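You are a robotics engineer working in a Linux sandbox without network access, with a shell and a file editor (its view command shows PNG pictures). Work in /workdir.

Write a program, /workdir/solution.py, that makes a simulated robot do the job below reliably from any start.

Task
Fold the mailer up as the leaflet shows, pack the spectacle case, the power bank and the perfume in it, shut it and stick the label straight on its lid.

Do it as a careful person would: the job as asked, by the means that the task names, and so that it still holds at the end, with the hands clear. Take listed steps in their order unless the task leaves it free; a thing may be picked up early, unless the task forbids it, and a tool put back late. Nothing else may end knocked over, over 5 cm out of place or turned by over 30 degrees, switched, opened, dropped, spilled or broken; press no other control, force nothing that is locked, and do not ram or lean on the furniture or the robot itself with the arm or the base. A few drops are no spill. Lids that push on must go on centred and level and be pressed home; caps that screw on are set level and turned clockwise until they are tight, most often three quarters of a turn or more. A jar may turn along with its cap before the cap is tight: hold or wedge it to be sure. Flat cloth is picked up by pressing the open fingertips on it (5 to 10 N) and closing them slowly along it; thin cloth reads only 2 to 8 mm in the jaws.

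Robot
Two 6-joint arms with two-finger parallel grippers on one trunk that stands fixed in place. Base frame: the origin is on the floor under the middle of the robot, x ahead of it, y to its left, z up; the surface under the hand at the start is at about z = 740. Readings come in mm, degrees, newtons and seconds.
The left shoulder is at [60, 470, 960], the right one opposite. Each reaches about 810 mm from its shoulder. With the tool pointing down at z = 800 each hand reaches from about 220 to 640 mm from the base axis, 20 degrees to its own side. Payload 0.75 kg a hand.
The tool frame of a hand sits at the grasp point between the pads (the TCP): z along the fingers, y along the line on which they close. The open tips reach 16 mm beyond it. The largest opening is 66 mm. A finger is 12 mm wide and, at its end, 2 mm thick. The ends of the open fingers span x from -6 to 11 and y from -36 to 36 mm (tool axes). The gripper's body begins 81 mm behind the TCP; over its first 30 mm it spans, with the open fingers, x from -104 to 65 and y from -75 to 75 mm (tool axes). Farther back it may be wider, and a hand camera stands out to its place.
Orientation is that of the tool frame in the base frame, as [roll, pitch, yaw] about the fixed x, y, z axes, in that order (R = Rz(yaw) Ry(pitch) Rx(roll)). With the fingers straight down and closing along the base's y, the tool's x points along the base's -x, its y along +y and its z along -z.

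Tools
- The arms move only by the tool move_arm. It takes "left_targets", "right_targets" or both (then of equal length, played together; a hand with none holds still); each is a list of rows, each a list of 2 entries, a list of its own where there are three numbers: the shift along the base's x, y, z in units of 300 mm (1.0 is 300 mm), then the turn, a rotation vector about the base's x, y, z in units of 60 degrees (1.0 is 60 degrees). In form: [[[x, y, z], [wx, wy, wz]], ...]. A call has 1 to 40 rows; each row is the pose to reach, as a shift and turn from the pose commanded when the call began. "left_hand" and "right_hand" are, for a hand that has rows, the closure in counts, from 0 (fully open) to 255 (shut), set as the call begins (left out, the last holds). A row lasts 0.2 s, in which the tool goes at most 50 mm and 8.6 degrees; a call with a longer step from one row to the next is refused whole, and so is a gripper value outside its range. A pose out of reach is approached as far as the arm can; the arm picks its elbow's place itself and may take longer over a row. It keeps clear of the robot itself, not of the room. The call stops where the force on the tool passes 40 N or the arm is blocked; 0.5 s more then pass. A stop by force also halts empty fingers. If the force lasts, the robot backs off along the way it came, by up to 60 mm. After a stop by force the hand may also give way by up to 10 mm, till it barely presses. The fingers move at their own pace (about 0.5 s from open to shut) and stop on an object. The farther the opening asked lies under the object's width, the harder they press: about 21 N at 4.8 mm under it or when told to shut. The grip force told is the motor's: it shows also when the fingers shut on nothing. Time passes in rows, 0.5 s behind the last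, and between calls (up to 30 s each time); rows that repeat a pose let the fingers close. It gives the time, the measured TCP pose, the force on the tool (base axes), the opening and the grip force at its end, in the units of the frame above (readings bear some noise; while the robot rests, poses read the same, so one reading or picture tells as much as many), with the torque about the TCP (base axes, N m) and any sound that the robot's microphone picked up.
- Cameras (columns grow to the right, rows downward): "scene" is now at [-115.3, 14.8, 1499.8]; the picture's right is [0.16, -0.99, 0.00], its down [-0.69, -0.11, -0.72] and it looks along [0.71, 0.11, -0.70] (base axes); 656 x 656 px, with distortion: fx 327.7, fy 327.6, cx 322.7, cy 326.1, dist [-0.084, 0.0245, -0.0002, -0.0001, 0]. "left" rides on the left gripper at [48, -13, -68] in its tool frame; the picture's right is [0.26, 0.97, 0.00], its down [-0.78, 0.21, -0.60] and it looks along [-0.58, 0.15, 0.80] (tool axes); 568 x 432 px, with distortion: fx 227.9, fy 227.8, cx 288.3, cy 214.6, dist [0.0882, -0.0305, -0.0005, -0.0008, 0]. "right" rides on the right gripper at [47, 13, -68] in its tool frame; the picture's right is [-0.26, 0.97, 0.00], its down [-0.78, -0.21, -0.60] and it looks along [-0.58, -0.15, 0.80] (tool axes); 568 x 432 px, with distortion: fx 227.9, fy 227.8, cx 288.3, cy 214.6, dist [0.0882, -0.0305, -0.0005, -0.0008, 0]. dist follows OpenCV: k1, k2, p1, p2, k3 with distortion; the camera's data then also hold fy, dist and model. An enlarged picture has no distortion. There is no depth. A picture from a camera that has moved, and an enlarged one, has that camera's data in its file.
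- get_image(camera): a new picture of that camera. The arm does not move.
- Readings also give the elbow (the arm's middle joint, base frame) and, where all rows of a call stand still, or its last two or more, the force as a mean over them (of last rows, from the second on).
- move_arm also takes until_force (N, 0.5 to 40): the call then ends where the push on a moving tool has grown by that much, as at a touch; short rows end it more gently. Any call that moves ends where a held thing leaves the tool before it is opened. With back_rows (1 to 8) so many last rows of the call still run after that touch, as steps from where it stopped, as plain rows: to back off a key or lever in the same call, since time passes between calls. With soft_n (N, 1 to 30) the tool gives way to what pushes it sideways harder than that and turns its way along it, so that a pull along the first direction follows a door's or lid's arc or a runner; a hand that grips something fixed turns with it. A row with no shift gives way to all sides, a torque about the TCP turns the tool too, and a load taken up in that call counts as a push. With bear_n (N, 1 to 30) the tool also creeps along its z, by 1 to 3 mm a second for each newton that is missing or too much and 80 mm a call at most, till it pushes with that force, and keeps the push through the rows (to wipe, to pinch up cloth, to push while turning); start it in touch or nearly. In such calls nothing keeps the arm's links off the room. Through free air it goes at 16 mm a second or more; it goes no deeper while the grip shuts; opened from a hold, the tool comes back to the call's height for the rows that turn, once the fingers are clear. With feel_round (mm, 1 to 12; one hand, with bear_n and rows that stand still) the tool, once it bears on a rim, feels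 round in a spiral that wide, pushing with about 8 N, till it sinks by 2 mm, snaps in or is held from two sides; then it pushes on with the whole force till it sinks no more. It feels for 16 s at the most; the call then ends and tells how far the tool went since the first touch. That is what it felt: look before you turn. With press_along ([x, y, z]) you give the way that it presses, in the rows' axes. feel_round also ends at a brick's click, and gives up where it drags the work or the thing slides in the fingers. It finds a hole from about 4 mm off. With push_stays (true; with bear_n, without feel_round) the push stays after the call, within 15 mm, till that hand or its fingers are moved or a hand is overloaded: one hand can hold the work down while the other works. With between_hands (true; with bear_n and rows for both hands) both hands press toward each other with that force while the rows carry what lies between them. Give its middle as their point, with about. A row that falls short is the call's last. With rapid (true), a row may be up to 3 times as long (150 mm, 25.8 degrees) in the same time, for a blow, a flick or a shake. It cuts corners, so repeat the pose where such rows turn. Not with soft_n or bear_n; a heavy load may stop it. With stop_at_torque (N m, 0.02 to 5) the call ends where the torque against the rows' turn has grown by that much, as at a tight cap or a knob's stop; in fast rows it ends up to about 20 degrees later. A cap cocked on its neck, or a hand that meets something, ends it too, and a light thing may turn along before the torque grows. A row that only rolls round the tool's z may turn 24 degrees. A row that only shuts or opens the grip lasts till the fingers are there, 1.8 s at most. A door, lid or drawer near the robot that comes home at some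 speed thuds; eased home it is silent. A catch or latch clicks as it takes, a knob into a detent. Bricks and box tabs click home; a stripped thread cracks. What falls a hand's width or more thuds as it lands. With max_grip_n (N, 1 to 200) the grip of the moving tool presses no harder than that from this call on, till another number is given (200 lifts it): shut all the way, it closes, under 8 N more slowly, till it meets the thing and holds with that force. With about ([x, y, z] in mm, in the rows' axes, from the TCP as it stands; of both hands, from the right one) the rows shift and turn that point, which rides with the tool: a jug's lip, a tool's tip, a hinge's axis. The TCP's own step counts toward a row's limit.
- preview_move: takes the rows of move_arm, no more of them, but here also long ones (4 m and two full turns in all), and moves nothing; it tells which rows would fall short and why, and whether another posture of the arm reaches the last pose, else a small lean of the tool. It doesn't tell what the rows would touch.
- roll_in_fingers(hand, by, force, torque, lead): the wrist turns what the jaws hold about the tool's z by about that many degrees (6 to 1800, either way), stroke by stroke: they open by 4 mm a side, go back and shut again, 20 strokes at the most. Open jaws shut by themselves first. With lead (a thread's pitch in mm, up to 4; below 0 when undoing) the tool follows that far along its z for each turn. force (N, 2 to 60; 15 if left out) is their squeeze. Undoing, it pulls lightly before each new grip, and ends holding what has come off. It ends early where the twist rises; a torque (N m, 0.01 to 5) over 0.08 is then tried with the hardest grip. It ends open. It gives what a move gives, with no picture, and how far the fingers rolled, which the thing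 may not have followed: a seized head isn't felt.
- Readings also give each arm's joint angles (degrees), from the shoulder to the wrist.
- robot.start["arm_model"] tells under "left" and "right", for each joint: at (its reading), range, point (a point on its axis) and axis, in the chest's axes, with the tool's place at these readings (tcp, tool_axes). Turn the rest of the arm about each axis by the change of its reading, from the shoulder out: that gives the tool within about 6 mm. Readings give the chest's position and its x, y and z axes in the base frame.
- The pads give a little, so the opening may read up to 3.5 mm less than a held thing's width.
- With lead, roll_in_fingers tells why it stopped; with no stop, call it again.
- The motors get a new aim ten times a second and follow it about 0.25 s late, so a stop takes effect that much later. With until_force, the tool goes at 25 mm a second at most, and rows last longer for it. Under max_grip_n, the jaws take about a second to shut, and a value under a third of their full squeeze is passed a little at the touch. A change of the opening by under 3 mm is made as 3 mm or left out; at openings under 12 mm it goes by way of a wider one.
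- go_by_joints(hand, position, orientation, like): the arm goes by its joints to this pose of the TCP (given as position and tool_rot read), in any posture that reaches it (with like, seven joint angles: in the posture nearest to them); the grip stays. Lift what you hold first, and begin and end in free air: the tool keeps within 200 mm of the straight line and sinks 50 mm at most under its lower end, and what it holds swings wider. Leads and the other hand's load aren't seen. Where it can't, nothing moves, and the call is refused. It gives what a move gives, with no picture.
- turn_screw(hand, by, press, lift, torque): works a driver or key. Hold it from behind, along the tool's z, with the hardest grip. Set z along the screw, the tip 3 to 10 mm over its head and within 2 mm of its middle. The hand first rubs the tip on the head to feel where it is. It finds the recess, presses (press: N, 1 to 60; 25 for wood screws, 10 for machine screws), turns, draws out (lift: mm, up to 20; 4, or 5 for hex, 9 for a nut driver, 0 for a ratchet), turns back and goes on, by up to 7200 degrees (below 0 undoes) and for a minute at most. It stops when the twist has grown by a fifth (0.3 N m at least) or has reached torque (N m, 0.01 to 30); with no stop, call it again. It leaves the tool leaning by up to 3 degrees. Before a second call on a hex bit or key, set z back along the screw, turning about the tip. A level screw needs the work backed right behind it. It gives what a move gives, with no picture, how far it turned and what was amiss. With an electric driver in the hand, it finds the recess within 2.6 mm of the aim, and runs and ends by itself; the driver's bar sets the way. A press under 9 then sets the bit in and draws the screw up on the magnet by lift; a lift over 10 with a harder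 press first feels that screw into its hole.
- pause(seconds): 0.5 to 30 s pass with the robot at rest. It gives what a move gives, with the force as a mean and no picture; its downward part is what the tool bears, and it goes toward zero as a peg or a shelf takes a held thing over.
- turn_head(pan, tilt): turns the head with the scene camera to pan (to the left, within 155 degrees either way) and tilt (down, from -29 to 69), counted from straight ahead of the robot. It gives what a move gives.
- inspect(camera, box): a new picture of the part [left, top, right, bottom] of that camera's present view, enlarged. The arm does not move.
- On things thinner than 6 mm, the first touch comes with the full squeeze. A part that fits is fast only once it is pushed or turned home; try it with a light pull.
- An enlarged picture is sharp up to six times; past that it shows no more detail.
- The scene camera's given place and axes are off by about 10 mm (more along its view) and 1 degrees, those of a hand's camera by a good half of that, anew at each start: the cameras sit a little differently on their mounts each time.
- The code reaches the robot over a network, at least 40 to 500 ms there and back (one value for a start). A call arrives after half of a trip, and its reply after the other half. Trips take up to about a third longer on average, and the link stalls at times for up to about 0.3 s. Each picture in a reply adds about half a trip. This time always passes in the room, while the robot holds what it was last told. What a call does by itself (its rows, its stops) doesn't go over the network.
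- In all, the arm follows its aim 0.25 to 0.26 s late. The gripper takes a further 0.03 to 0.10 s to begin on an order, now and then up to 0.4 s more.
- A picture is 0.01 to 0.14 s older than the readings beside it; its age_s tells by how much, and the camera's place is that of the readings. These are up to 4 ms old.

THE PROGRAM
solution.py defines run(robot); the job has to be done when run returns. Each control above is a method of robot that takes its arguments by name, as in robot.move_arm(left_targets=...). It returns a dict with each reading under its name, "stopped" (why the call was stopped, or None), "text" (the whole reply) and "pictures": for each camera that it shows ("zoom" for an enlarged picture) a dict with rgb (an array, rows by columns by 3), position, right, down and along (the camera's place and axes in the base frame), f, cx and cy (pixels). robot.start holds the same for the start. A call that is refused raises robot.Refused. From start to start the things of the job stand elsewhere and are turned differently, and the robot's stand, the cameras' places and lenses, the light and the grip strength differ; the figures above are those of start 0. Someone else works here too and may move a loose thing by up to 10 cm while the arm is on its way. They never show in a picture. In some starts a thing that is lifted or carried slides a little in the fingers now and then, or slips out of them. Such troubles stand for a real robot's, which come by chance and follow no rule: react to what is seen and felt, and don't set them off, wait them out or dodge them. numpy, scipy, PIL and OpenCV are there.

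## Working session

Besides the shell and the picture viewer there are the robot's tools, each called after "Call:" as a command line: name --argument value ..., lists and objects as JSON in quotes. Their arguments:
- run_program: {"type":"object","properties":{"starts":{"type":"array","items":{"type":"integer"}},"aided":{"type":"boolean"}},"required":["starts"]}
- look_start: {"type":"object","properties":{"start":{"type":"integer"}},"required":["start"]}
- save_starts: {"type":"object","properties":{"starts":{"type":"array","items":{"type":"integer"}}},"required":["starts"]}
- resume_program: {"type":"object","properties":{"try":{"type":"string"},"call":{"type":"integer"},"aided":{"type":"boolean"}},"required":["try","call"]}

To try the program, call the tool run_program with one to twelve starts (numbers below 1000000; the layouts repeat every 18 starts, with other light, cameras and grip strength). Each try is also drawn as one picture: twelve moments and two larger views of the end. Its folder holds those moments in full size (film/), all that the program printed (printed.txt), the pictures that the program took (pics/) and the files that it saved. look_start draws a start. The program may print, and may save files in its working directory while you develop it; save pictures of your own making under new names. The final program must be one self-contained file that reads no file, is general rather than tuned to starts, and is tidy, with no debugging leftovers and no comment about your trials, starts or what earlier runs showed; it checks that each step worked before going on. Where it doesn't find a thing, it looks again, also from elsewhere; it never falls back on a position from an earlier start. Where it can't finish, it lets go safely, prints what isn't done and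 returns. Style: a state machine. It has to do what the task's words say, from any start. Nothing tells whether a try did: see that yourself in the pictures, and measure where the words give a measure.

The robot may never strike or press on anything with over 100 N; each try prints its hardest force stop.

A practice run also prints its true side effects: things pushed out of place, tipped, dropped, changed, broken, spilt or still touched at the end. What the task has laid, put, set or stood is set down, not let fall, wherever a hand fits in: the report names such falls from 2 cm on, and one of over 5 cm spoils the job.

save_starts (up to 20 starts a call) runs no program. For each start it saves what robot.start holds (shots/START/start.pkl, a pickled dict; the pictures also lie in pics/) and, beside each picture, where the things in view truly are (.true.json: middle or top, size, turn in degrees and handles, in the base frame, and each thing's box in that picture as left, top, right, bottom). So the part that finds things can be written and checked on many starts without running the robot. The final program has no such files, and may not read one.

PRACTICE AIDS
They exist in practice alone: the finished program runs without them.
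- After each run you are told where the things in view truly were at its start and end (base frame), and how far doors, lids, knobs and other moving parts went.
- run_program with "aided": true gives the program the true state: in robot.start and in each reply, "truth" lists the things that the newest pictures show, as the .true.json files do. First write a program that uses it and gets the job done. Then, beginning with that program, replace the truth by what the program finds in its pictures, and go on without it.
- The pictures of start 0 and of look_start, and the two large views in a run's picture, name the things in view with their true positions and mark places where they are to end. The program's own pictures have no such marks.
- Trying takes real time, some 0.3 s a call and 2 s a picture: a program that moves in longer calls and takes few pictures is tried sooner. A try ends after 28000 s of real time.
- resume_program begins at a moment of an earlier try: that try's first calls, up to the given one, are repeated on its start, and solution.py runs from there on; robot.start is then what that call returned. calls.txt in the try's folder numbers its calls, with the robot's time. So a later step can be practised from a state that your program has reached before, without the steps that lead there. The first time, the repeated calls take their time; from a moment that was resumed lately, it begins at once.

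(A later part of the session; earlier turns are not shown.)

```bash
cd /workdir/dev && cat pack.py shut.py
```

```text
# ---------------------------------------------------------------- packing

# Each of the goods: its colour, its size and the radius of its edges; the middle of its underside in the mailer and its axes there; and the ways to
# hold it (which way round the hand is, and its pitch along the thing), which all keep the hand off the lid.
Good = namedtuple("Good", "name colour size rounding slot axes holds")
GOODS = (Good("power bank", "black", vec(85, 50, 20), 3, vec(3, 28, CARD), np.eye(3), ((-1, 21), (-1, 15))),
         Good("perfume", "green", vec(75, 34, 26), 0.5, vec(2, -36, CARD), np.eye(3), ((-1, 21), (-1, 15))),
         Good("spectacle case", "red", vec(135, 48, 26), 7, vec(-6, 0, CARD + 26), Ry(-8) @ Rx(-3) @ Rz(-90), ((1, 8), (-1, 8))))

DEPTH = 14      # how far the fingertips reach below the top of a thing
# The hand as boxes in the tool's axes: lower and upper fingers, rail, motor, camera and wrist.
HAND_PARTS = np.array([((-18, -48, -50), (18, 48, -17)), ((-31, -61, -70), (31, 61, -50)), ((-35, -78, -105), (35, 78, -70)),
                       ((-104, -25, -135), (-35, 25, -85)), ((35, -25, -85), (65, 25, -60)), ((-38, -38, -215), (38, 38, -105))], float)
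HAND_CORNERS = np.array([corner for part in HAND_PARTS for corner in product(*part.T)])


def hold_axes(side, pitch):
    return Ry(-pitch) @ axes(-UP, vec(0, side, 0))


def off_points(pose, points):
    """By how much a hand at this pose clears some points."""
    local = (points - pose[0]) @ pose[1]
    return np.maximum(HAND_PARTS[:, None, 0] - local, local - HAND_PARTS[:, None, 1]).max(2).min()


def off_platform(pose):
    """By how much a hand at this pose clears the robot's platform."""
    return (pose[0] + HAND_CORNERS @ pose[1].T - [PLATFORM[0], 0, PLATFORM[1]])[:, ::2].max(1).min()


class Packer(Folder):
    """Puts the goods into the mailer with the left hand."""

    def __init__(self, robot):
        super().__init__(robot)
        self.taken = {}     # for a hand that carries a thing, the pose at which it took it

    def seek_good(self, good):
        """The place of one of the goods on the table."""
        def on_table(x, y):
            return 150 < x < 750 and -100 < y < 750 and (np.abs(self.box.local(vec(x, y, TABLE))[:2]) > (75, 105)).any()

        for view in self.views("left", vec(390, 410, TABLE), 300):
            score, place = find_block(view, good, on_table)
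            say('   seek', good.name, view.hand, round(score, 2), place and place.origin, place and place.angle)
            if score > 0.6:
                return fit_block(view, place, good, (8, 5, 3))
        raise Trouble(f"the {good.name} is not in sight")

    def off_mailer(self, poses):
        """By how much a hand clears the mailer at these poses."""
        points = Shape(self.box, self.angles).points()
        return min(off_points(pose, points) for pose in poses)

    def slot_pose(self, good, side, pitch):
        """The pose of the hand that holds a thing in its slot."""
        return pose_at(self.box.at(good.slot + good.axes[:, 2] * (good.size[2] - DEPTH)), self.box.R @ good.axes @ hold_axes(side, pitch))

    def plan_grasp(self, good, place):
        """The poses at which the hand takes a thing and sets it down."""
        arm, best = self.arms["left"], (0.0, None)
        for half_turn, (side, pitch), lean in product((0, 180), good.holds, (0, 9, -9, 18, -18)):
            take = pose_at(place.at(0, 0, good.size[2] - DEPTH), Rz(place.angle + half_turn) @ Rx(lean) @ hold_axes(side, pitch))
            put = self.slot_pose(good, side, pitch)
            room = min(arm.room(p + UP * up, R) for p, R in (take, put) for up in (0, 90))
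            if room > 4 and off_platform(take) > 3 and OPEN / 2 * abs(take[1][2, 1]) < good.size[2] - DEPTH:
                free = self.off_mailer([(take[0] + UP * up, take[1]) for up in (0, 45, 90, 130)])
                score = (100 + min(room, 20) + pitch - 2 * abs(lean) + 3 * min(free - 20, 0)
                         - np.linalg.norm(rotvec(take[1] @ arm.aim[1].T)) / 30)
                best = max(best, (score, (take, put)), key=lambda pair: pair[0])
        require(best[1], f"no grasp reaches the {good.name}")
        return best[1]

    def sight_good(self, good, last):
        """The place of a thing at or near its last one, by the hand's camera or else by the scene camera."""
        for camera in (("left",), ("scene", last.origin, 220)):
            view = self.rig.look(*camera)
            score, rough = find_block(view, good, lambda x, y: np.linalg.norm(vec(x, y, TABLE) - last.origin) < 140)
            say('   sight', camera[0], round(score, 2))
            if score > 0.65:
                return fit_block(view, rough, good, (12, 8, 5, 4))
        raise Trouble(f"the {good.name} is not where it was")

    def draw_out(self, good, place):
        """Slides a thing away from the platform with the fingertips pressed on it."""
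        rig, (p, R) = self.rig, pose_at(place.at(0, 0, good.size[2]), Ry(10) @ DOWN)
        rig.go("left", *self.way_round((p + UP * 130, R)), (p + UP * 10, R), grip=SHUT)
        rig.go("left", (p, R), step=4, push=-6 * UP)
        self.mark('drawing', self.left)
        rig.shift("left", vec(290 - place.origin[0], 0, 0), step=8, push=(3, 0, -6))
        rig.shift("left", UP * 6, step=6)
        rig.shift("left", UP * 124)

    def close_in(self, good):
        """Comes down over a thing, following it by the hand's camera. Gives its place."""
        rig, place, distance = self.rig, self.seek_good(good), 130
        if place.origin[0] < PLATFORM[0] + 64:
            self.draw_out(good, place)
            place = self.seek_good(good)
        for _ in range(6):
            p, R = self.plan_grasp(good, place)[0]
            rig.go("left", *self.way_round((p + UP * distance, R)), grip=OPEN)
            before, place = place, self.sight_good(good, place)
            say('   fit', distance, place.origin - before.origin, wrap(place.angle - before.angle, 180))
            if distance == 40 and place.near(before, 8, 6, 180):
                return place
            distance = 40 if place.near(before, 25, 15, 180) else 130
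        raise Trouble(f"the {good.name} does not lie still")

    def way_round(self, pose):
        """Poses on the left hand's way to a pose that keep it off the mailer's lid."""
        rig, arm = self.rig, self.arms["left"]
        start, low, ways = arm.aim, min(arm.aim[0][2], pose[0][2]), []
        for vias in ([], [(vec(310, 310, low + 20), pose[1])], [(start[0] + vec(0, 70, 20), start[1]), (vec(310, 380, low + 20), pose[1])]):
            way = [start]
            with suppress(Trouble):
                for stop in (*vias, pose):
                    way += [raised(step, low) for step in rig.by_joints("left", stop, way[-1])]
                ways.append((min(self.off_mailer(way), 20), way[1:]))
        require(ways, "the left hand does not reach")
        return max(ways, key=lambda pair: pair[0])[1]

    def take_good(self, good):
        """Takes a thing off the table. Gives the pose at which to set it down."""
        rig, arm = self.rig, self.arms["left"]
        (p, R), put = self.plan_grasp(good, self.close_in(good))
        rig.go("left", *self.way_round((p + UP * 40, R)), (p + UP * 24, R))
        rig.settle("left")
        for height in (10, 5, 0):
            rig.go("left", (p + UP * height, R), step=5)
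            say('   down', rig.miss("left"), arm.force)
            require(rig.miss("left")[2] > -2.5 or arm.force[2] < 12, f"a finger came down on the {good.name}")
        rig.grip("left", SHUT, rest=6, max_grip_n=9)
        self.mark('gripped', self.left)
        require(np.abs(arm.gap - good.size[1:]).min() < 5, f"the {good.name} is not between the fingers")
        self.taken["left"] = p, R
        rig.go("left", (p + UP * 90, R), step=15, carrying=True)
        require(np.abs(arm.gap - good.size[1:]).min() < 5, f"the {good.name} has slipped out of the fingers")
        return put

    def set_down(self, hand, pose):
        """Lowers what a hand carries from just above its place, and lets go of it."""
        rig, (p, R) = self.rig, pose
        rig.go(hand, (p + UP * 8, R), step=12, carrying=True)
        rig.settle(hand)
        rig.go(hand, (p - UP * 2, R), step=4, push=-2 * UP)
        self.mark('set', self.left)
        rig.go(hand, pose, grip=self.arms[hand].gap + 9, rest=2, max_grip_n=200)
        self.taken.pop(hand, None)

    def way_in(self, good, put):
        """The poses by which the hand comes from beside the mailer to above a slot."""
        rim = put[0] + UP * (70 - good.slot[2]) + self.box.way(-0.5 * good.slot[2], 0, 0)
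        return [(rim + self.box.way(by), put[1]) for by in ((-50, 170, 18), (-22, 12, 18), (0, 0, 5))]

    def put_good(self, good, put):
        beside, *way = self.way_in(good, put)
        self.rig.go("left", *self.way_round(beside), *way, step=25, carrying=True)
        self.rig.settle("left")
        self.mark('over', self.left)
        self.set_down("left", put)
        self.rig.go("left", *self.way_in(good, put)[::-1], step=25)

    def put_back(self, hand):
        """Sets what a hand still carries down where it took it."""
        pose = self.taken[hand]
        self.rig.go(hand, *self.rig.over(hand, pose, TABLE + 150), step=25)
        self.set_down(hand, pose)
        self.rig.shift(hand, UP * 100)

    def check_packed(self, good):
        """Checks by sight that a thing is in the mailer. Gives how far to the left of its slot it lies."""
        self.park("left")
        corners = good.slot + (CORNERS * (good.size + [16, 16, 0])) @ good.axes.T
        self.covers[good.name] = corners
        view = self.see("lid").view
        opening = filled(view, self.box.at(CORNERS * [115, 179, 0] + UP * RIM))
        share = (coloured(view, good.colour) & opening).sum() / (filled(view, self.box.at(corners)) & opening).sum()
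        say('   packed', round(share, 2))
        require(share > 0.15, f"the {good.name} is not in the mailer")
        seen = view.on_level(np.argwhere(coloured(view, good.colour) & opening)[:, ::-1], TABLE + good.slot[2] + good.size[2] - 5)
        return np.percentile(self.box.local(seen)[:, 1], (1, 99)).mean() - good.slot[1]

    def shift_packed(self, good, put, by):
        """Takes hold of a thing that lies this far to the left of its slot, and moves it there."""
        rig, (p, R) = self.rig, put
        aside = p + self.box.way(0, by, 0)
        beside, *way = self.way_in(good, (aside, R))
        rig.go("left", *self.way_round(beside), *way, grip=good.size[1] + 14)
        rig.settle("left")
        rig.go("left", (aside + UP * 8, R), (aside, R), step=8)
        rig.grip("left", SHUT, rest=6, max_grip_n=9)
        rig.go("left", (aside + UP * 4, R), (p + UP * 4, R), step=4)
        self.set_down("left", put)
        rig.go("left", *self.way_in(good, put)[::-1], step=25)


# ---------------------------------------------------------------- shutting

def tuck(lid_angle, y=0.0):
    return Crease(lid(y).point(lid_angle, 116.5), lid().turn(lid_angle) @ UP, 164, up=lid().turn(lid_angle) @ lid().up)


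def wing(lid_angle):
    return Crease(lid(86.5).point(lid_angle, 56), (0, 1, 0), 105, up=lid().turn(lid_angle) @ lid().up)


class Shutter(Packer):
    """Folds the lid's flaps and shuts it."""

    def fold_wing(self, hand, holder, rest):
        """Leads a wing round with the front finger and squeezes it against the lid."""
        give, heading = curve({0: rest, 15: rest + 7, 60: rest + 7, 120: rest}), curve({20: 18, 110: 0})

        def stop(t):
            return wing(give(t)).point(t, 38, 2), Rz(heading(t)) @ axes(vec(0, -1, -0.42), vec(1, 0, 0))

        upright = Ry(-21) @ axes(-UP, vec(0, -1, 0))
        holder.travel(((-50, 190, 135), upright), ((-35, 60, 135), upright), grip=SHUT)
        holder.hold(-12, 20, upright, z=CARD + 52, force=8)
        self.mark('held', holder)
        start, R = wing(rest).point(-42, 50), stop(0)[1]
        hand.travel((start + vec(10, 70, 30), R), (start, R), offset=INNER, grip=OPEN)
        hand.settle(INNER)
        self.mark('behind', hand, INNER)
        for angles in (arc(-25, 20, 14), arc(30, 50, 14), arc(60, 90, 14), arc(100, 135, 14)):
            hand.go(*map(stop, angles), offset=INNER, step=12, push=[wing(rest).force(t, 36) * (t > -10) for t in angles])
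            self.mark('led', hand, INNER)
        pinch, R = wing(rest).point(180, 33, 1.4), stop(180)[1]
        hand.go((pinch, R), grip=SHUT, rest=3, step=8)
        self.mark('squeezed', hand)
        hand.go((pinch, R), grip=OPEN, rest=1)
        hand.go((pinch + vec(0, 110, 15), R), step=20)
        holder.let_go(130)
        holder.go(((-50, 190, 135), upright))

    def hold_rim(self, hand):
        if self.holding[hand.name] != "rim":
            hand.hold(-5, 95, leaning(-90, 35, 180), z=RIM + 2, force=9)
            self.holding[hand.name] = "rim"

    def crease_tuck(self, hand, rest):
        """Pinches the tuck from the side and turns it forward."""
        def pinch(t, out=0.0):
            crease = tuck(rest + t / 40, 66)
            R = crease.turn(1.05 * t) @ axes(vec(0, -1, 0), crease.up)
            return crease.point(t, 27) - R[:, 2] * out, R

        hand.travel(pinch(0, 90), pinch(0), grip=50)
        hand.settle()
        self.rig.grip(hand.name, SHUT)
        hand.go(*map(pinch, arc(0, 92)), step=14, rest=1)
        self.mark('rolled', hand)
        hand.go(*map(pinch, arc(92, 48, 15)), step=14)
        hand.go(pinch(48), grip=16, rest=1)
        hand.go(pinch(48, 70))

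    def steer_tuck(self, hand, rest, bent):
        """With one finger on the tuck and one on the lid, swings the lid down and leads the tuck in behind the front wall."""
        def astride(lid_angle, angle):
            on_tuck = tuck(lid_angle, -24).point(angle, 37, CARD / 2)
            across = on_tuck - lid(-24).point(lid_angle, 90, CARD / 2)
            pitch, gap = max(-10, np.degrees(np.arctan2(-across[2], -across[0]))), np.linalg.norm(across)
            R = Ry(-pitch) @ Rx(-np.interp(lid_angle + angle, (50, 135), (30, 8))) @ axes(-UP, vec(1, 0, 0))
            return (on_tuck + R[:, 1] * gap / 2, R), gap

        def force(lid_angle, angle):
            crease, on_tuck = tuck(lid_angle), min(3.3 * (angle - bent), 215) / 37
            left = min(20 + 3.5 * (lid_angle - rest), 165) - on_tuck * (37 + 116.5 * np.cos(np.radians(angle)))
            return crease.turn(angle) @ crease.up * on_tuck + crease.up * max(0.0, left) / 90

        (point, R), gap = astride(rest, bent)
        hand.travel((point + vec(0, 170, 50), R), (point + UP * 40, R), (point + UP * 10, R), grip=gap)
        hand.settle()
        self.mark('above', hand)
        more = np.zeros(3)
        for leg in ([(0, bent), (20, bent + 7)], [(32, bent + 11), (42, bent + 15)], [(46, 80)], [(46, 92)], [(46, 104)],
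                    [(47, 113)], [(53, 113)], [(59, 112)], [(64, 110)], [(68, 107)], [(71, 104)], [(73, 101)]):
            leg = [(max(rest, lid_angle), angle) for lid_angle, angle in leg]
            hand.go(*[astride(*at)[0] for at in leg], grip=astride(*leg[-1])[1], step=6, rest=1, braced=0.7,
                    push=[force(*at) + more for at in leg])
            more = np.clip(more + 0.3 * hand.miss(), -6, 6)
            say('   miss', hand.miss(), more)
            self.mark(f'steer{tuple(map(round, leg[-1]))}', hand)
        R, finger = Ry(-8) @ Rx(-12) @ axes(-UP, vec(1, 0, 0)), vec(0, hand.arm.opening / 2, 16)
        hand.go((lid(-24).point(75, 90, CARD / 2), R), offset=finger, push=-4 * UP, step=6, braced=0.7)
        self.mark('turned', hand)
        for angle, down in ((78, 3), (85, 4), (90, 6), (91, 12)):
            hand.go((lid(-24).point(angle, 96, CARD / 2), R), offset=FINGER, grip=OPEN, step=6, push=-down * UP, rest=1)
            self.mark('down', hand, FINGER)
        hand.let_go(130)

    def check_shut(self):
        """Looks along the lid from the side: from above, a lid that has sprung open has the outline of a shut one."""
        self.left.travel(((0, 240, 135), leaning(-90, 50)), grip=OPEN)
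        view, shut = self.rig.look("left"), {**self.angles, "lid": 90.0, "tuck": 90.0}
        card = Evidence(view).votes > 0
        above = cv2.dilate(Shape(self.box, shut).cover(view), np.ones((9, 9))) == 0
        shares = {angle: card[above & (Shape(self.box, {**shut, "lid": angle}).cover(view) > 0)].mean() for angle in (55, 65, 75)}
        say('   lid shares', shares)
        self.clear(self.left)
        self.angles = shut if max(shares.values()) < 0.6 else {**shut, "lid": 50.0, "tuck": 44.0}
        require(self.angles is shut, "the lid has sprung open")
        self.see()
```

```bash
cd /workdir/dev && cat label.py job.py
```

```text
# ---------------------------------------------------------------- the label

FEEDER_TOP = TABLE + 75.3
LID_TOP = RIM + CARD / 2
STRIP = 100 / 3                 # the label bends across its length, at about each third
LABEL_EDGES = edges_of([[(-33, 0), (-33, 50), (33, 50), (33, 0)]], 0, 3)
LABEL_SPOT = vec(0, -15, LID_TOP)
LAYING_TURN = 2.4               # degrees by which a label that lies flat is turned from how it looked while it hung
RAILING = -680                  # how far to the right a hand may go


def paper_steps(view, point):
    """A search for the steps from white paper near a point, with its print wiped out, to anything less blue."""
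    size = int(3 * view.focal[0] / np.linalg.norm(point - view.pose[0])) * 2 + 1
    blue, free = np.sqrt(cv2.morphologyEx(view.smooth[..., 2], cv2.MORPH_CLOSE, np.ones((size, size), np.uint8)) / 255), open_view(view)

    def seek(_, u, n, reach):
        found, height = steps_across(blue, u, n, reach, free)
        return found, height > 0.025

    return seek


def find_label(view):
    """How well a label on its dark feeder agrees with the picture at best (up to 1), and its rough place there."""
    step, half = 3.0, 54
    grid = level_grid((20, -760), (880, 60), FEEDER_TOP, step)
    light = np.clip(view.sample(balanced(view).mean(-1), grid), 0.45, 0.75)
    pale = np.where(view.sample(open_view(view).astype(np.float32), grid) > 0.5, (light - 0.6) / 0.15, 0).astype(np.float32)
    best = 0.0, None
    for angle in range(-180, 180, 4):
        x, y, _ = np.moveaxis(level_grid((-half * step,) * 2, (half * step + 1,) * 2, 0, step) @ Rz(angle), -1, 0)
        label, top = (np.abs(x) < 33) & (np.abs(y) < 50), (np.abs(x - 57) < 51) & (np.abs(y) < 59)
        round_it = (np.abs(x - 90) < 50) & (np.abs(y) < 85) & ~top
        parts = ((label, 0.35), (top & (x > 34), -0.3), (top & ~label & (x < 34), -0.15), (round_it, 0.2))
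        score = cv2.matchTemplate(pale, sum(part * weight / part.sum() for part, weight in parts).astype(np.float32), cv2.TM_CCORR)
        row, column = np.unravel_index(np.argmax(score), score.shape)
        if score[row, column] > best[0]:
            best = score[row, column], Place(*grid[row + half, column + half, :2], angle, FEEDER_TOP)
    return best


class LabelGrip:
    """A pinch of one end of the label. The fingers lie in that end's plane, slanted from the label's short way."""

    def __init__(self, end, slant, side):
        self.end, self.hinge = end, Crease((-22, end * STRIP / 2, 0), (0, end, 0), 0)
        self.tip = self.hinge.point(0, 21.5)
        self.R = axes(Rz(-end * slant)[:, 0], UP * side)

    def pose(self, place, bend, by=(0, 0, 0)):
        """The hand's pose for a label that lies at a place with the pinched end bent up, shifted in the label's axes."""
        return pose_at(place.at(self.hinge.carry(bend, self.tip) + by), place.R @ self.hinge.turn(bend) @ self.R)

    def hanging(self, pose, values):
        """The label's edges in a hand at this pose, by its slip (x, y, turn), its twist and the droop of its free thirds."""
        edges = LABEL_EDGES
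        for y, droop in ((-STRIP / 2, 3 + values[5]), (STRIP / 2, 10 + values[4])):
            hinge = Crease((0, self.end * y, 0), (0, -self.end, 0), 0)
            edges = np.where(self.end * LABEL_EDGES[:1, :, 1:2] < y, hinge.carry(-droop, edges), edges)
        local = Place(*values[:3], 0).at((edges - self.tip) @ Ry(values[3]).T)
        return pose[0] + (TIP + local @ self.R) @ pose[1].T

    def slipped(self, values):
        """Takes note of how the label has slipped between the fingers."""
        back = Rz(-values[2])
        self.tip, self.R = self.tip - back @ vec(values[0], values[1], 0), back @ self.R


class Labeller(Shutter):
    """Peels the label off its feeder with the right hand and sticks it on the lid."""

    def __init__(self, robot):
        super().__init__(robot)
        self.pinch = None

    def seek_label(self):
        for view in self.views("right", vec(400, -350, FEEDER_TOP), 270):
            score, place = find_label(view)
            say('   label', view.hand, round(score, 2), place and place.origin, place and place.angle)
            if score > 0.65:
                return fit_place(view, place, LABEL_EDGES, (8, 5, 3), paper_steps(view, place.origin))[0]
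        raise Trouble("the label is not in sight")

    def label_goal(self, grip):
        return Place(*self.box.at(LABEL_SPOT)[:2], self.box.angle + 90 * (1 + grip.end), TABLE + LID_TOP)

    def plan_peel(self, place):
        """The best pinch of the label, and the angle to which it bends the label's end."""
        arm, best = self.arms["right"], (-np.inf, None)
        for end, slant, side, bend in product((-1, 1), (90, 70, 110, 50), (1, -1), (15, 22, 30, 40, 50)):
            grip = LabelGrip(end, slant, side)
            p, R = grip.pose(place, bend)
            low = p - R[:, 2] * 15 - UP * 10 * np.sin(np.radians(bend)), R
            poses = [low, (p, R), (p + UP * 100, R)] + [grip.pose(self.label_goal(grip), 30, by) for by in (0 * UP, vec(0, end * 60, 100))]
            room = min(arm.room(*pose) for pose in poses)
            score = min(room, 22) - 0.4 * bend - 0.1 * abs(slant - 90) - 20 * (end > 0) + (R[:, 0] @ place.R[:, 0] > 0)
            if room > 5 and min(map(off_platform, poses)) > 5 and (low[0] + HAND_CORNERS @ R.T)[:, 1].min() > RAILING:
                best = max(best, (score, (grip, bend)), key=lambda pair: pair[0])
        if best[1] is None:
            raise Trouble("no pinch reaches the label")
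        return best[1]

    def peel_label(self, place):
        """Closes in on the label by the hand's camera, pinches one end and peels it off toward the other."""
        rig, (grip, bend) = self.rig, self.plan_peel(place)
        say('   plan', grip.end, bend, grip.R[:, 2], grip.R[:, 1], self.arms['right'].readings_for(*grip.pose(place, bend)))
        p, R = grip.pose(place, bend)
        above = p - R[:, 2] * 25 + UP * 55 + R[:, 0] * (20 if R[:, 0] @ place.R[:, 0] > 0 else -25)
        rig.go("right", *rig.over("right", (above, R), FEEDER_TOP + 110), (above, R), grip=OPEN)
        before = place
        view = rig.look("right")
        place, share = fit_place(view, place, LABEL_EDGES, (16, 10, 5, 3), paper_steps(view, place.origin), vec(20, 20, 8, 5))
        say('   fit', round(share, 2), place.origin - before.origin, place.angle - before.angle)
        if share < 0.4:
            raise Trouble("the label is not where it was")
        normal, gap = grip.hinge.turn(bend) @ UP, 16 + 0.45 * bend

        def under(angle, opening, below=0.0, back=0.0):
            """The pose in which the lower finger carries the label's edge at this angle."""
            edge = grip.hinge.point(angle, STRIP) - grip.hinge.point(bend, STRIP)
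            return grip.pose(place, bend, edge + normal * (opening / 2 - below) - grip.hinge.turn(bend) @ grip.R[:, 2] * back)

        start = under(0, gap, 6, 28)
        rig.go("right", (start[0] + UP * 45, start[1]), start, grip=gap)
        rig.settle("right")
        rig.go("right", under(0, gap, 6), step=8)
        rig.settle("right")
        self.mark('round', self.right)
        rig.go("right", *[under(angle, 12) for angle in arc(0, bend - 10, 10)], step=5, grip=12)
        self.mark('bent', self.right)
        rig.go("right", under(bend - 10, -3), grip=SHUT, rest=3)
        self.mark('pinched', self.right)
        for inward, up in ((1, 6), (4, 14), (7, 22), (10, 32)):
            rig.go("right", grip.pose(place, bend, (0, -grip.end * inward, up)), step=4)
            self.mark('peel', self.right)
            if np.linalg.norm(self.right.arm.force) > 17:
                raise Trouble("the label does not come off")
        self.pinch, self.taken["right"] = grip, grip.pose(place, bend)
        rig.shift("right", UP * 80, step=20)
        self.mark('peeled', self.right)

    def aim_label(self):
        """Holds the label over its place and measures how it sits in the fingers. Gives the droops of its free thirds."""
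        rig, grip, goal = self.rig, self.pinch, self.label_goal(self.pinch)
        for _ in range(3):
            pose = grip.pose(goal, 30, (0, -grip.end * 15, 68))
            rig.go("right", *rig.over("right", pose, self.right.arm.aim[0][2]), pose, step=25, rest=3)
            view, held = rig.look("scene", goal.at(0, 0, 40), 130), self.right.arm.pose()
            values, _, agree = fit_outline(view, lambda v: view.project(grip.hanging(held, v)), vec(1, 1, 1.5, 2, 2, 1),
                                           (24, 14, 8, 4, 3), paper_steps(view, held[0]))
            say('   hang', values, round(agree.mean(), 2))
            require(agree.mean() > 0.4 and abs(values[2]) < 18 and abs(values[3]) < 20, "the label is not in the hand")
            grip.slipped(values)
            if abs(values[2]) < 1.5:
                return 10 + values[4], 3 + values[5]
        raise Trouble("the label does not hold still in the fingers")

    def lay_label(self, droops):
        """Sets the label's far end on the lid and lays the rest down; the left hand holds it while the right lets go."""
        rig, grip = self.rig, self.pinch
        goal = self.label_goal(grip).changed((0, 0, -LAYING_TURN))
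        slopes = np.radians(30 + np.cumsum(droops))

        def laid(share, up=0.0):
            return grip.pose(goal, 30, (0, -grip.end * STRIP * (1 - np.cos(share * slopes)).sum(), STRIP * np.sin(share * slopes).sum() + up))

        rig.go("right", laid(1, 8), step=10)
        rig.settle("right")
        self.mark('hover', self.right)
        for share in (1, 0.7, 0.4, 0.2, 0.04):
            rig.go("right", laid(share), step=5)
            self.mark(f'lay{share}', self.right)
        R = leaning(-90, 25, 180)
        for y in (18, -10):
            self.left.hold(0, y, R, z=LID_TOP + 1, force=8)
            self.mark('held', self.left)
            if y > 0:
                self.left.let_go(LID_TOP + 30)
        p, S = grip.pose(goal, 30, grip.hinge.turn(30) @ UP * 4)
        rig.go("right", (p, S), grip=14, rest=2)
        del self.taken["right"]
        self.mark('open', self.right)
        for out in (6, 14, 40):
            rig.go("right", (p + goal.way(0, grip.end * out, 0), S), step=5)
            self.mark('out', self.right)
        rig.go("right", (p + goal.way(0, grip.end * 60, 100), S))
        self.left.let_go(LID_TOP + 30)
        self.park("right")
        self.mark('laid', self.left)

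    def press_label(self):
        """Dabs the label on, from the end that sticks already to the other."""
        R = leaning(-90, 25, 180)
        for y, x in product((40, 20, 0, -20, -40), (0, -24, 24)):
            point = LABEL_SPOT + vec(x, y, 0)
            self.left.go((point + UP * 12, R), (point + UP * 4, R), (point, R), (point, R), (point, R), (point + UP * 8, R),
                         push=np.outer((0, 0, -2, -9, -9, 0), UP), step=12)
        self.left.let_go(LID_TOP + 90)
        self.mark('pressed', self.left)

    def check_label(self):
        """Checks by sight that the label lies straight at its place on the shut lid."""
        self.covers["label"] = LABEL_SPOT + CORNERS * [90, 125, 0]
        view, goal = self.see().view, self.label_goal(self.pinch)
        place, share = fit_place(view, goal, LABEL_EDGES, (24, 12, 7), paper_steps(view, goal.origin))
        say('   label at', self.box.local(place.origin), place.angle - goal.angle, round(share, 2))
        require(share > 0.5 and place.near(goal, 20, 5), "the label does not lie straight on the lid")


# ---------------------------------------------------------------- the state machine

# Where the mailer is to stand for each stage (x, y, turn), and the zones round it (x from, x to, y from, y to, in its
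# axes) that its flaps and the hands then need.
FLAPS, WALLS = (-56, 56, -228, 228), (-62, 70, -105, 105)
STANDS = {"back wall": ((315, 0, 20), (FLAPS, (59, 295, -140, 140))),
          "front wall": ((414, 10, -2), (FLAPS, (-110, 80, -240, 0))),
          "left side": ((390, -5, -16), (FLAPS, (-30, 60, 0, 275))),
          "right flap": ((390, 125, 16), (WALLS, (-20, 70, -344, 0))),
          "right roll": ((390, 75, 16), (WALLS, (-90, 20, -285, 0))),
          "packing": ((364, 55, 0), (WALLS,))}

# What a state does; and after trouble: the creases to look at, the part that a hand keeps hold of lest the mailer tip
# over, and the state in which to go on, if another.
State = namedtuple("State", "action creases held fallback", defaults=[None, None, None])


class Job(Labeller):
    """Each state does one step and checks it. After trouble the hands withdraw and the step is tried anew."""

    def __init__(self, robot):
        super().__init__(robot)
        self.stands = {}

    def do_plan(self):
        """Chooses places for the mailer that keep clear of the goods and the label's feeder."""
        edge = np.array([(a, b, 0) for t in np.linspace(-0.5, 0.5, 15) for s in (-0.5, 0.5) for a, b in ((t, s), (s, t))])
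        things = np.vstack([self.seek_good(good).at(edge * good.size) for good in GOODS]
                           + [self.seek_label().at(edge * [120, 118, 0] + [51, 0, 0])])
        self.park(*HANDS)

        def clearance(place, zones):
            x, y, _ = place.local(things).T
            return min(np.max([x0 - x, x - x1, y0 - y, y - y1], 0).min() for x0, x1, y0, y1 in zones)

        for stage, (usual, zones) in STANDS.items():
            places = [Place(*usual).changed((0, y, 0)) for y in sorted(range(-40, 61, 5), key=abs)]
            self.stands[stage] = max(places, key=lambda place: min(15, clearance(place, zones)))
            say('   stand', stage, self.stands[stage].origin, clearance(self.stands[stage], zones))

    def bring_blank(self, stage, *creases):
        """Drags the blank till it lies near its place."""
        for _ in range(3):
            if self.box.near(self.stands[stage], 14, 4):
                return
            self.drag(self.stands[stage])
            self.see(*creases)
        require(self.box.near(self.stands[stage], 30, 8), "the mailer does not slide")

    def bring_box(self, hand, grip, stage, force, *creases):
        """Slides the mailer to its place by the hand that pinches it."""
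        self.carry(hand, grip, self.stands[stage], force)
        self.see(*creases)
        require(self.box.near(self.stands[stage], 25, 7), "the mailer does not slide")

    def do_lid_edge(self):
        for _ in range(5):
            self.bring_blank("back wall", "lid")
            if self.angles["lid"] + self.angles["back"] >= 2.5:
                return
            self.lift_lid()
            self.see("lid")
        require(self.angles["lid"] >= 2.5, "the lid has fallen back flat")

    def do_back_wall(self):
        self.raise_back_wall()
        self.clear()
        self.expect({"back": (26, 70)})

    def do_front_edge(self):
        self.bring_blank("front wall", "back")
        for _ in range(4):
            if self.angles["front"] >= 9:
                return
            self.lift_front_wall()
            self.see("front", "back")
        require(self.angles["front"] >= 6, "the front wall has fallen back flat")

    def do_front_wall(self):
        self.raise_front_wall()
        self.clear()
        self.angles.update({f"{side} front ear": -41.0 for side in HANDS})
        self.expect({"front": (77, 104)}, "back", "left front ear", "right front ear")

    def do_front_ear(self, side):
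        hand, holder = self.pair(side)
        self.take_front_wall(holder)
        for gap in (15, 11, 7):
            self.fold_front_ear(hand, gap)
            self.expect({f"{side} front ear": (66, 108)}, "back")
            if self.angles[f"{side} front ear"] >= 86:
                return

    def do_back_ear(self, side):
        hand, holder = self.pair(side)
        self.take_front_wall(holder)
        self.fold_back_ear(hand, self.angles["back"])
        self.expect({f"{side} back ear": (68, 108)}, "back")

    def do_left_flap(self):
        holder, hinge, (point, R) = self.right, Crease((59, 45, 0), (-1, 0, 0), 0), self.wall_grip()

        def change_hold():
            self.leave_front_wall(holder)
            self.angles.update({"left outer": 90.0, "left top": 80.0})
            self.see("back")
            self.take_back_ear(holder)

        self.take_front_wall(holder)
        self.bring_box(holder, (point, R), "left side", 14, "back")
        self.raise_side(self.left, holder, (point, R), (hinge.carry(16, point), hinge.turn(16) @ R), 8, change_hold)
        self.expect({"left outer": (30, 70), "left top": (24, 70)})

    def do_left_roll(self):
        holder, heard = self.right, self.rig.clicks
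        self.take_back_ear(holder)
        self.seat_back_ear(holder)
        self.straighten_lid(self.left)
        self.ease_back_wall(holder)
        self.roll_side(self.left)
        self.latch(self.left, heard)
        self.leave_back_ear(holder)
        self.leave_roll(self.left)
        self.rolled("left")

    def do_right_flap(self):
        holder, hinge, (point, R) = self.left, Crease((0, 99.4, 0), (0, -1, 0), 0), self.roll_grip()
        self.clear()
        self.expect({"left outer": (80, 100)}, "back", "lid")
        self.take_roll(holder)
        self.bring_box(holder, (point, R), "right flap", 10, "back", "lid")
        self.raise_side(self.right, holder, (point, R), (hinge.carry(7, vec(*point)), self.roll_grip(10)[1]), 19, lambda: None)
        self.expect({"right outer": (30, 70), "right top": (24, 70)})

    def do_right_roll(self):
        heard = self.rig.clicks
        self.take_roll(self.left)
        self.bring_box(self.left, self.roll_grip(), "right roll", 14, "right outer", "right top")
        self.roll_side(self.right)
        self.latch(self.right, heard)
        self.leave_roll(self.right)
        self.rolled("right")

    def rolled(self, side):
        self.angles.update({"front": 90.0, "back": 90.0, f"{side} front ear": 90.0, f"{side} back ear": 90.0,
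                            f"{side} outer": 90.0, f"{side} top": 85.0, f"{side} inner": 95.0})

    def do_place(self):
        for _ in range(3):
            self.take_roll(self.left)
            self.carry(self.left, self.roll_grip(), self.stands["packing"], 4)
            self.leave_roll(self.left)
            self.clear()
            self.expect({"left outer": (80, 100), "right outer": (80, 100)}, "lid")
            if self.box.near(self.stands["packing"], 10, 3):
                break
        self.park(*HANDS)

    def do_pack(self, good):
        put = self.take_good(good)
        self.put_good(good, put)
        for _ in range(2):
            aside = self.check_packed(good)
            say('   aside', aside)
            if abs(aside) + good.size[0] / 2 < 78 or good is not GOODS[-1]:
                return
            self.shift_packed(good, put, aside)

    def do_wing(self, side):
        hand, holder = self.pair(side)
        self.fold_wing(hand, holder, self.angles["lid"])
        self.clear()
        self.expect({f"{side} wing": (78, 108)}, "lid")

    def do_tuck(self):
        self.hold_rim(self.right)
        self.crease_tuck(self.left, self.angles["lid"])
        self.expect({"tuck": (28, 62)}, "lid")

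    def do_shut(self):
        self.hold_rim(self.right)
        self.steer_tuck(self.left, self.angles["lid"], self.angles["tuck"])
        self.right.let_go(130)
        self.holding["right"] = None
        self.clear()
        self.check_shut()

    def do_peel(self):
        """Peels the label off, unless the feeder is empty because the hand has it already."""
        self.park(*HANDS)
        try:
            place = self.seek_label()
        except Trouble:
            if "right" in self.taken:
                return
            raise
        self.taken.pop("right", None)
        self.peel_label(place)

    def do_lay(self):
        self.lay_label(self.aim_label())

    def do_press(self):
        self.press_label()
        self.park(*HANDS)
        self.check_label()

    def pair(self, side):
        """The hand on a side and the other one."""
        return self.hands[::SIDE[side]]

    def withdraw(self, keep=(), held=None):
        """Lets go of everything, but for what the hands to keep are carrying and a part that is to stay held, and takes
        the hands off the mailer."""
        self.rig.take(self.robot.pause(seconds=1.5))
        if self.arms["left"].gap < 12:
            self.taken.pop("left", None)
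        hands = [hand for hand in self.hands if not held or self.holding[hand.name] != held]
        for hand in hands:
            (p, R), name = hand.arm.pose(), hand.name
            hand.arm.trim = np.zeros(3)
            self.rig.go(name, (p, R))
            if name in self.taken:
                hand.rise(150, step=12)
                if name not in keep:
                    self.put_back(name)
            elif p[2] < TABLE + 150:
                self.rig.grip(name, min(OPEN, hand.arm.gap + 20), max_grip_n=200)
                self.rig.go(name, (p - R[:, 2] * 30 + UP * 20, R), step=12)
                hand.rise(150, step=20)
            self.holding[name] = None
            self.rig.jump(name, hand.arm.aim)
        if self.box:
            self.clear(*[hand for hand in hands if hand.name not in self.taken])

    def recover(self, state):
        self.withdraw(["right"], state.held)
        if state.creases is not None:
            self.see(*state.creases)

    def states(self):
        """The states by name, in their order."""
        ears = (("front", self.do_front_ear), ("back", self.do_back_ear))
        return {
            "find the mailer": State(self.survey),
            "calibrate": State(self.calibrate, fallback="find the mailer"),
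            "find the other things": State(self.do_plan),
            "lift the lid": State(self.do_lid_edge, ["lid"]),
            "raise the back wall": State(self.do_back_wall, ["back", "lid"], fallback="lift the lid"),
            "lift the front wall": State(self.do_front_edge, ["front", "back"]),
            "raise the front wall": State(self.do_front_wall, ["front", "back"], fallback="lift the front wall"),
            **{f"fold the {side} {end} ear": State(partial(action, side), ["back", f"{side} {end} ear"], "front")
               for side in HANDS[::-1] for end, action in ears},
            "raise the left flap": State(self.do_left_flap, ["back", "left outer", "left top"], "front"),
            "roll the left wall": State(self.do_left_roll, ["back", "left outer", "left top", "left inner"], "ear"),
            "raise the right flap": State(self.do_right_flap, ["right outer", "right top"]),
            "roll the right wall": State(self.do_right_roll, ["right outer", "right top", "right inner"]),
            "place the mailer": State(self.do_place, ["lid"]),
            **{f"pack the {good.name}": State(partial(self.do_pack, good), ["lid"]) for good in GOODS},
            **{f"fold the {side} wing": State(partial(self.do_wing, side), ["lid", f"{side} wing"]) for side in HANDS},
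            "fold the tuck": State(self.do_tuck, ["lid", "tuck"]),
            "shut the lid": State(self.do_shut, ["lid", "tuck"]),
            "peel the label": State(self.do_peel, []),
            "lay the label": State(self.do_lay, fallback="peel the label"),
            "press the label on": State(self.do_press),
        }

    def run(self, step="find the mailer"):
        states, troubles, recovering = self.states(), Counter(), False
        order = [*states, "done"]
        while step != "done":
            try:
                if recovering:
                    self.recover(states[step])
                    step, recovering = states[step].fallback or step, False
                else:
                    self.enter(step)
                    states[step].action()
                    step = order[order.index(step) + 1]
            except (Trouble, self.robot.Refused) as trouble:
                say(f"TROUBLE {step}: {trouble}")
                self.mark('trouble', self.left)
                troubles[step] += 1
                recovering = True
                if troubles[step] >= TRIES:
                    with suppress(Trouble, self.robot.Refused):
                        self.withdraw()
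                    print(f"Stopped, as {trouble}. Not done: " + ", ".join(order[order.index(step):-1]) + ".")
                    return
        print("The mailer is folded, packed, shut and labelled.")
```

```bash
cd /workdir/dev && cat dbg.py dev_st.py main.py mk.sh
```

```text
# ---- development only
import pickle, base64, zlib, time
np.set_printoptions(precision=1,suppress=True,linewidth=200)
_out=open('out.txt','w'); LOG=[]; TRUTH={}; CALLS=[0]; NOW=[0]; JOB=[None]; RESUME=None
def say(*a): print(*[round(float(x),1) if isinstance(x,(float,np.floating)) else x for x in a],file=_out,flush=True)
def note(r):
    NOW[0]=r.get('t',NOW[0])
    for x in (r.get('truth') or []): TRUTH[x['name']]=dict(x,t=NOW[0])
class Spy:
    def __init__(s,robot): s._r=robot; s.start=robot.start; s.Refused=robot.Refused
    def __getattr__(s,name):
        f=getattr(s._r,name)
        def g(**k):
            CALLS[0]+=1
            r=f(**k); note(r)
            if r.get('stopped') and 'as much as was asked' not in r['stopped']: say('   STOP',CALLS[0],r['stopped'][:160])
            if name=='move_arm':
                for line in r['text'].split('\n'):
                    if any(w in line for w in ('sound','click','short','thud','left the tool','itself')): say('   TEXT',CALLS[0],line[:200])
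            return r
        return g
_look=Rig.look
def _logged(rig,camera,at=None,half=None,name=None):
    v=_look(rig,camera,at,half); j=JOB[0]
    LOG.append(dict(name=name or getattr(j,'state',''),cam=camera,call=CALLS[0],pic=dict(rgb=v.rgb,f=v.focal[0],fy=v.focal[1],cx=v.centre[0],cy=v.centre[1],dist=v.dist,position=v.pose[0],right=v.pose[1][:,0],down=v.pose[1][:,1],along=v.pose[1][:,2]),
       told=v.told,mount=getattr(v,'mount',None),truth=dict(TRUTH),now=NOW[0],q={h:a.q for h,a in rig.arms.items()},pose={h:a.pose() for h,a in rig.arms.items()},gap={h:a.gap for h,a in rig.arms.items()},errors={h:a.errors.copy() for h,a in rig.arms.items()},
       box=None if j is None or j.box is None else (*j.box.origin[:2],j.box.angle)))
    return v
Rig.look=_logged
def snap(name,X=0,Y=0,Z=40,half=190):
    j=JOB[0]; return j.rig.look('scene',j.box.at(X,Y,Z),half,name=str(name))
def save(): pickle.dump(LOG,open('log.pkl','wb'))
def angles(only=None):
    ab=lambda n:''.join(w[0] for w in n.split()[1:])+('' if n!='mailer lid' else 'id')
    return ' '.join(f"{ab(n)}={t['now']:.0f}{'' if t['t']==NOW[0] else '?'}" for n,t in sorted(TRUTH.items()) if 'now' in t and (ab(n) in only.split() if only else abs(t['now'])>0.6))
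def true_mailer():
    m=TRUTH['mailer']; return vec(m['centre'][0],m['centre'][1],m['yaw']+90)
def plain(x):
    if isinstance(x,View): return ('View',dict(x.__dict__,rgb=np.zeros(x.rgb.shape,np.uint8),light=None,brown=None,smooth=None))
    if type(x).__module__==Place.__module__ and hasattr(x,'__dict__'): return (type(x).__name__,{k:plain(v) for k,v in x.__dict__.items() if k not in('robot','reply')})
    if isinstance(x,dict): return {k:plain(v) for k,v in x.items()}
    if isinstance(x,list): return [plain(v) for v in x]
    return x
def unplain(x):
    if isinstance(x,tuple) and len(x)==2 and isinstance(x[0],str) and isinstance(x[1],dict):
        o=object.__new__(globals()[x[0]]); o.__dict__.update({k:unplain(v) for k,v in x[1].items()}); return o
    if isinstance(x,dict): return {k:unplain(v) for k,v in x.items()}
    if isinstance(x,list): return [unplain(v) for v in x]
    return x
def checkpoint(name):
    j=JOB[0]; j.rig.take(j.robot.pause(seconds=0.5))
    d=plain({k:v for k,v in j.__dict__.items() if k not in('robot','arms','left','right','hands')})
    open(f'ck_{name}.txt','w').write(f"{CALLS[0]} "+base64.b64encode(zlib.compress(pickle.dumps((d,TRUTH)))).decode()); say('## checkpoint',name,CALLS[0],NOW[0])
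def restore(j):
    if not RESUME: return False
    def far(r): return abs(max(x['t'] for x in pickle.loads(zlib.decompress(base64.b64decode(r.split()[1])))[1].values())-NOW[0])
    n,b=min(RESUME,key=far).split(); CALLS[0]=int(n); d,T=pickle.loads(zlib.decompress(base64.b64decode(b))); TRUTH.update(T); d=unplain(d)
    rig=d.pop('rig')
    for h in HANDS: j.arms[h].__dict__.update(rig.arms[h].__dict__)
    j.rig.__dict__.update({k:v for k,v in rig.__dict__.items() if k!='arms'}); j.__dict__.update(d)
    return True
def guarded(f):
    def run(robot):
        note(robot.start); t=time.time()
        try: f(Spy(robot))
        except Trouble as e: say('TROUBLE',e)
        except Exception:
            import traceback; say(traceback.format_exc()); print('EXC',traceback.format_exc()[-300:])
        save(); say('real',round(time.time()-t),'robot',NOW[0],'calls',CALLS[0])
    return run
def st(tag,h,off=TIP,names=None,at=(20,0,50,230)):
    j=JOB[0]; snap(tag,*at); say(tag,h.name[0],h.where(off),'F',h.mirror*(j.box.R.T@h.arm.force),'g',h.arm.gap,angles(names),true_mailer(),'t',TRUTH['mailer']['tilt'])
def cam(tag,h,off=TIP,box=(150,60,450,290),names=None):
    j=JOB[0]; r=j.robot.inspect(camera=h.name,box=list(box)); LOG.append(dict(name=str(tag),pic=r['pictures']['zoom']))
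def true_place():
    T=TRUTH; m=T['mailer']; c=np.array(m['centre'][:2]); a=m['yaw']+90; d=[]
    for n,(X,Y) in {'mailer left outer wall':(0,98),'mailer right outer wall':(0,-98),'mailer front wall':(-59,0),'mailer back wall':(59,0)}.items():
        if n in T and T[n]['t']==m['t']: p=np.array(T[n]['pivot'][:2])-c; d.append(wrap(np.degrees(np.arctan2(p[1],p[0])-np.arctan2(Y,X))-a))
    return vec(*c,a+np.clip(np.mean(d),-.5,.5) if d else a)
def truth_box(j):
    snap('truth',20,0,40,260); t=true_place()
    if not hasattr(j,'bias'): j.bias=vec(*j.box.origin[:2],j.box.angle)-t
    j.box=Place(*(t+j.bias)); say('box',t+j.bias,angles())
def now(name,default=0): return TRUTH['mailer '+name]['now']
SKIP=set()
def _mark(j,tag,h,off=TIP,**k):
    if tag not in SKIP or k: st(tag,h,off)
    for n,t in TRUTH.items():
        ab=''.join(w[0] for w in n.split()[1:])+('' if n!='mailer lid' else 'id')
        if ab in k and t['t']==NOW[0] and abs(t['now']-k[ab])>28: raise Trouble(f'{n} is {t["now"]}')
Folder.mark=_mark
TN={'front':'front wall','back':'back wall','lid':'lid','tuck':'tuck flap'}
for _s in HANDS: TN.update({f'{_s} front ear':f'{_s} front ear',f'{_s} back ear':f'{_s} back ear',f'{_s} outer':f'{_s} outer wall',f'{_s} top':f'{_s} wall top',f'{_s} inner':f'{_s} inner wall',f'{_s} wing':f'{_s} lid wing'})
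def tru(n): t=TRUTH.get('mailer '+TN[n]); return '-' if not t else f"{t['now']:.0f}{'' if t['t']==NOW[0] else '?'}"
def _seen(j,sh,names,mis):
    LOG[-1].update(name='see '+j.state[-12:],shape=(vec(*sh.place.origin[:2],sh.place.angle),dict(sh.angles)),names=names)
    p=vec(*sh.place.origin[:2],sh.place.angle)
    say('   see',len(LOG)-1,p,p-true_place() if 'mailer' in TRUTH else '',f'{mis:.3f}',' '.join(f"{n}={sh.angles[n]:.0f}/{tru(n)}" for n in names),'tilt',TRUTH['mailer']['tilt'] if 'mailer' in TRUTH else '')
def _enter(j,state):
    j.state=state; n=j.entered=getattr(j,'entered',-1)+1
    if state==STOP_AT: raise SystemExit
    if j.box is not None and not j.__dict__.pop('fresh',0): checkpoint(str(n))
    say('##',n,state,NOW[0],angles()); save()
def _mark2(j,tag,h,off=TIP,**k):
    if 'mailer' not in TRUTH or j.box is None: return
    if 'label' in j.state:
        a=h.arm; j.rig.look('scene',a.point()*[1,1,0]+vec(0,40*(a.point()[1]>-150),820),100,name=tag); t=TRUTH['label']; say('  ',tag,'tip',a.point(),'F',a.force,'g',a.gap,'lab',vec(*t['centre']),t['yaw'],t['tilt'])
    elif tag in SKIP: say('  ',tag,h.name[0],h.where(off),'F',h.mirror*(j.box.R.T@h.arm.force),'g',h.arm.gap)
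    else: snap(tag,20,0,50,230); say('  ',tag,len(LOG)-1,h.name[0],h.where(off),'F',h.mirror*(j.box.R.T@h.arm.force),'g',h.arm.gap,angles(),true_mailer(),'t',TRUTH['mailer']['tilt'])
Job.seen=_seen; Job.enter=_enter; Job.mark=_mark2
@guarded
def run(robot):
    j=JOB[0]=Job(robot); state='find the mailer'
    if restore(j): state=globals().get('FROM') or j.state; j.fresh=1; j.entered-=1
    try: j.run(state)
    except SystemExit: pass
    say('END',j.state,angles())
#!/bin/bash
# mk.sh files... ; CK="RUN_startN:ck RUN_startN:ck ..." embeds checkpoints
cd /workdir/dev; cat "$@" > ../solution.py
if [ -n "$CK" ]; then echo "RESUME=[" >> ../solution.py
for c in $CK; do f=/workdir/runs/${c%:*}/ck_${c#*:}.txt; echo "'$(cat $f)'," >> ../solution.py; echo "resume ${c%:*} call $(cut -d' ' -f1 $f)"; done; echo "]" >> ../solution.py; fi
python3 -m py_compile ../solution.py
```

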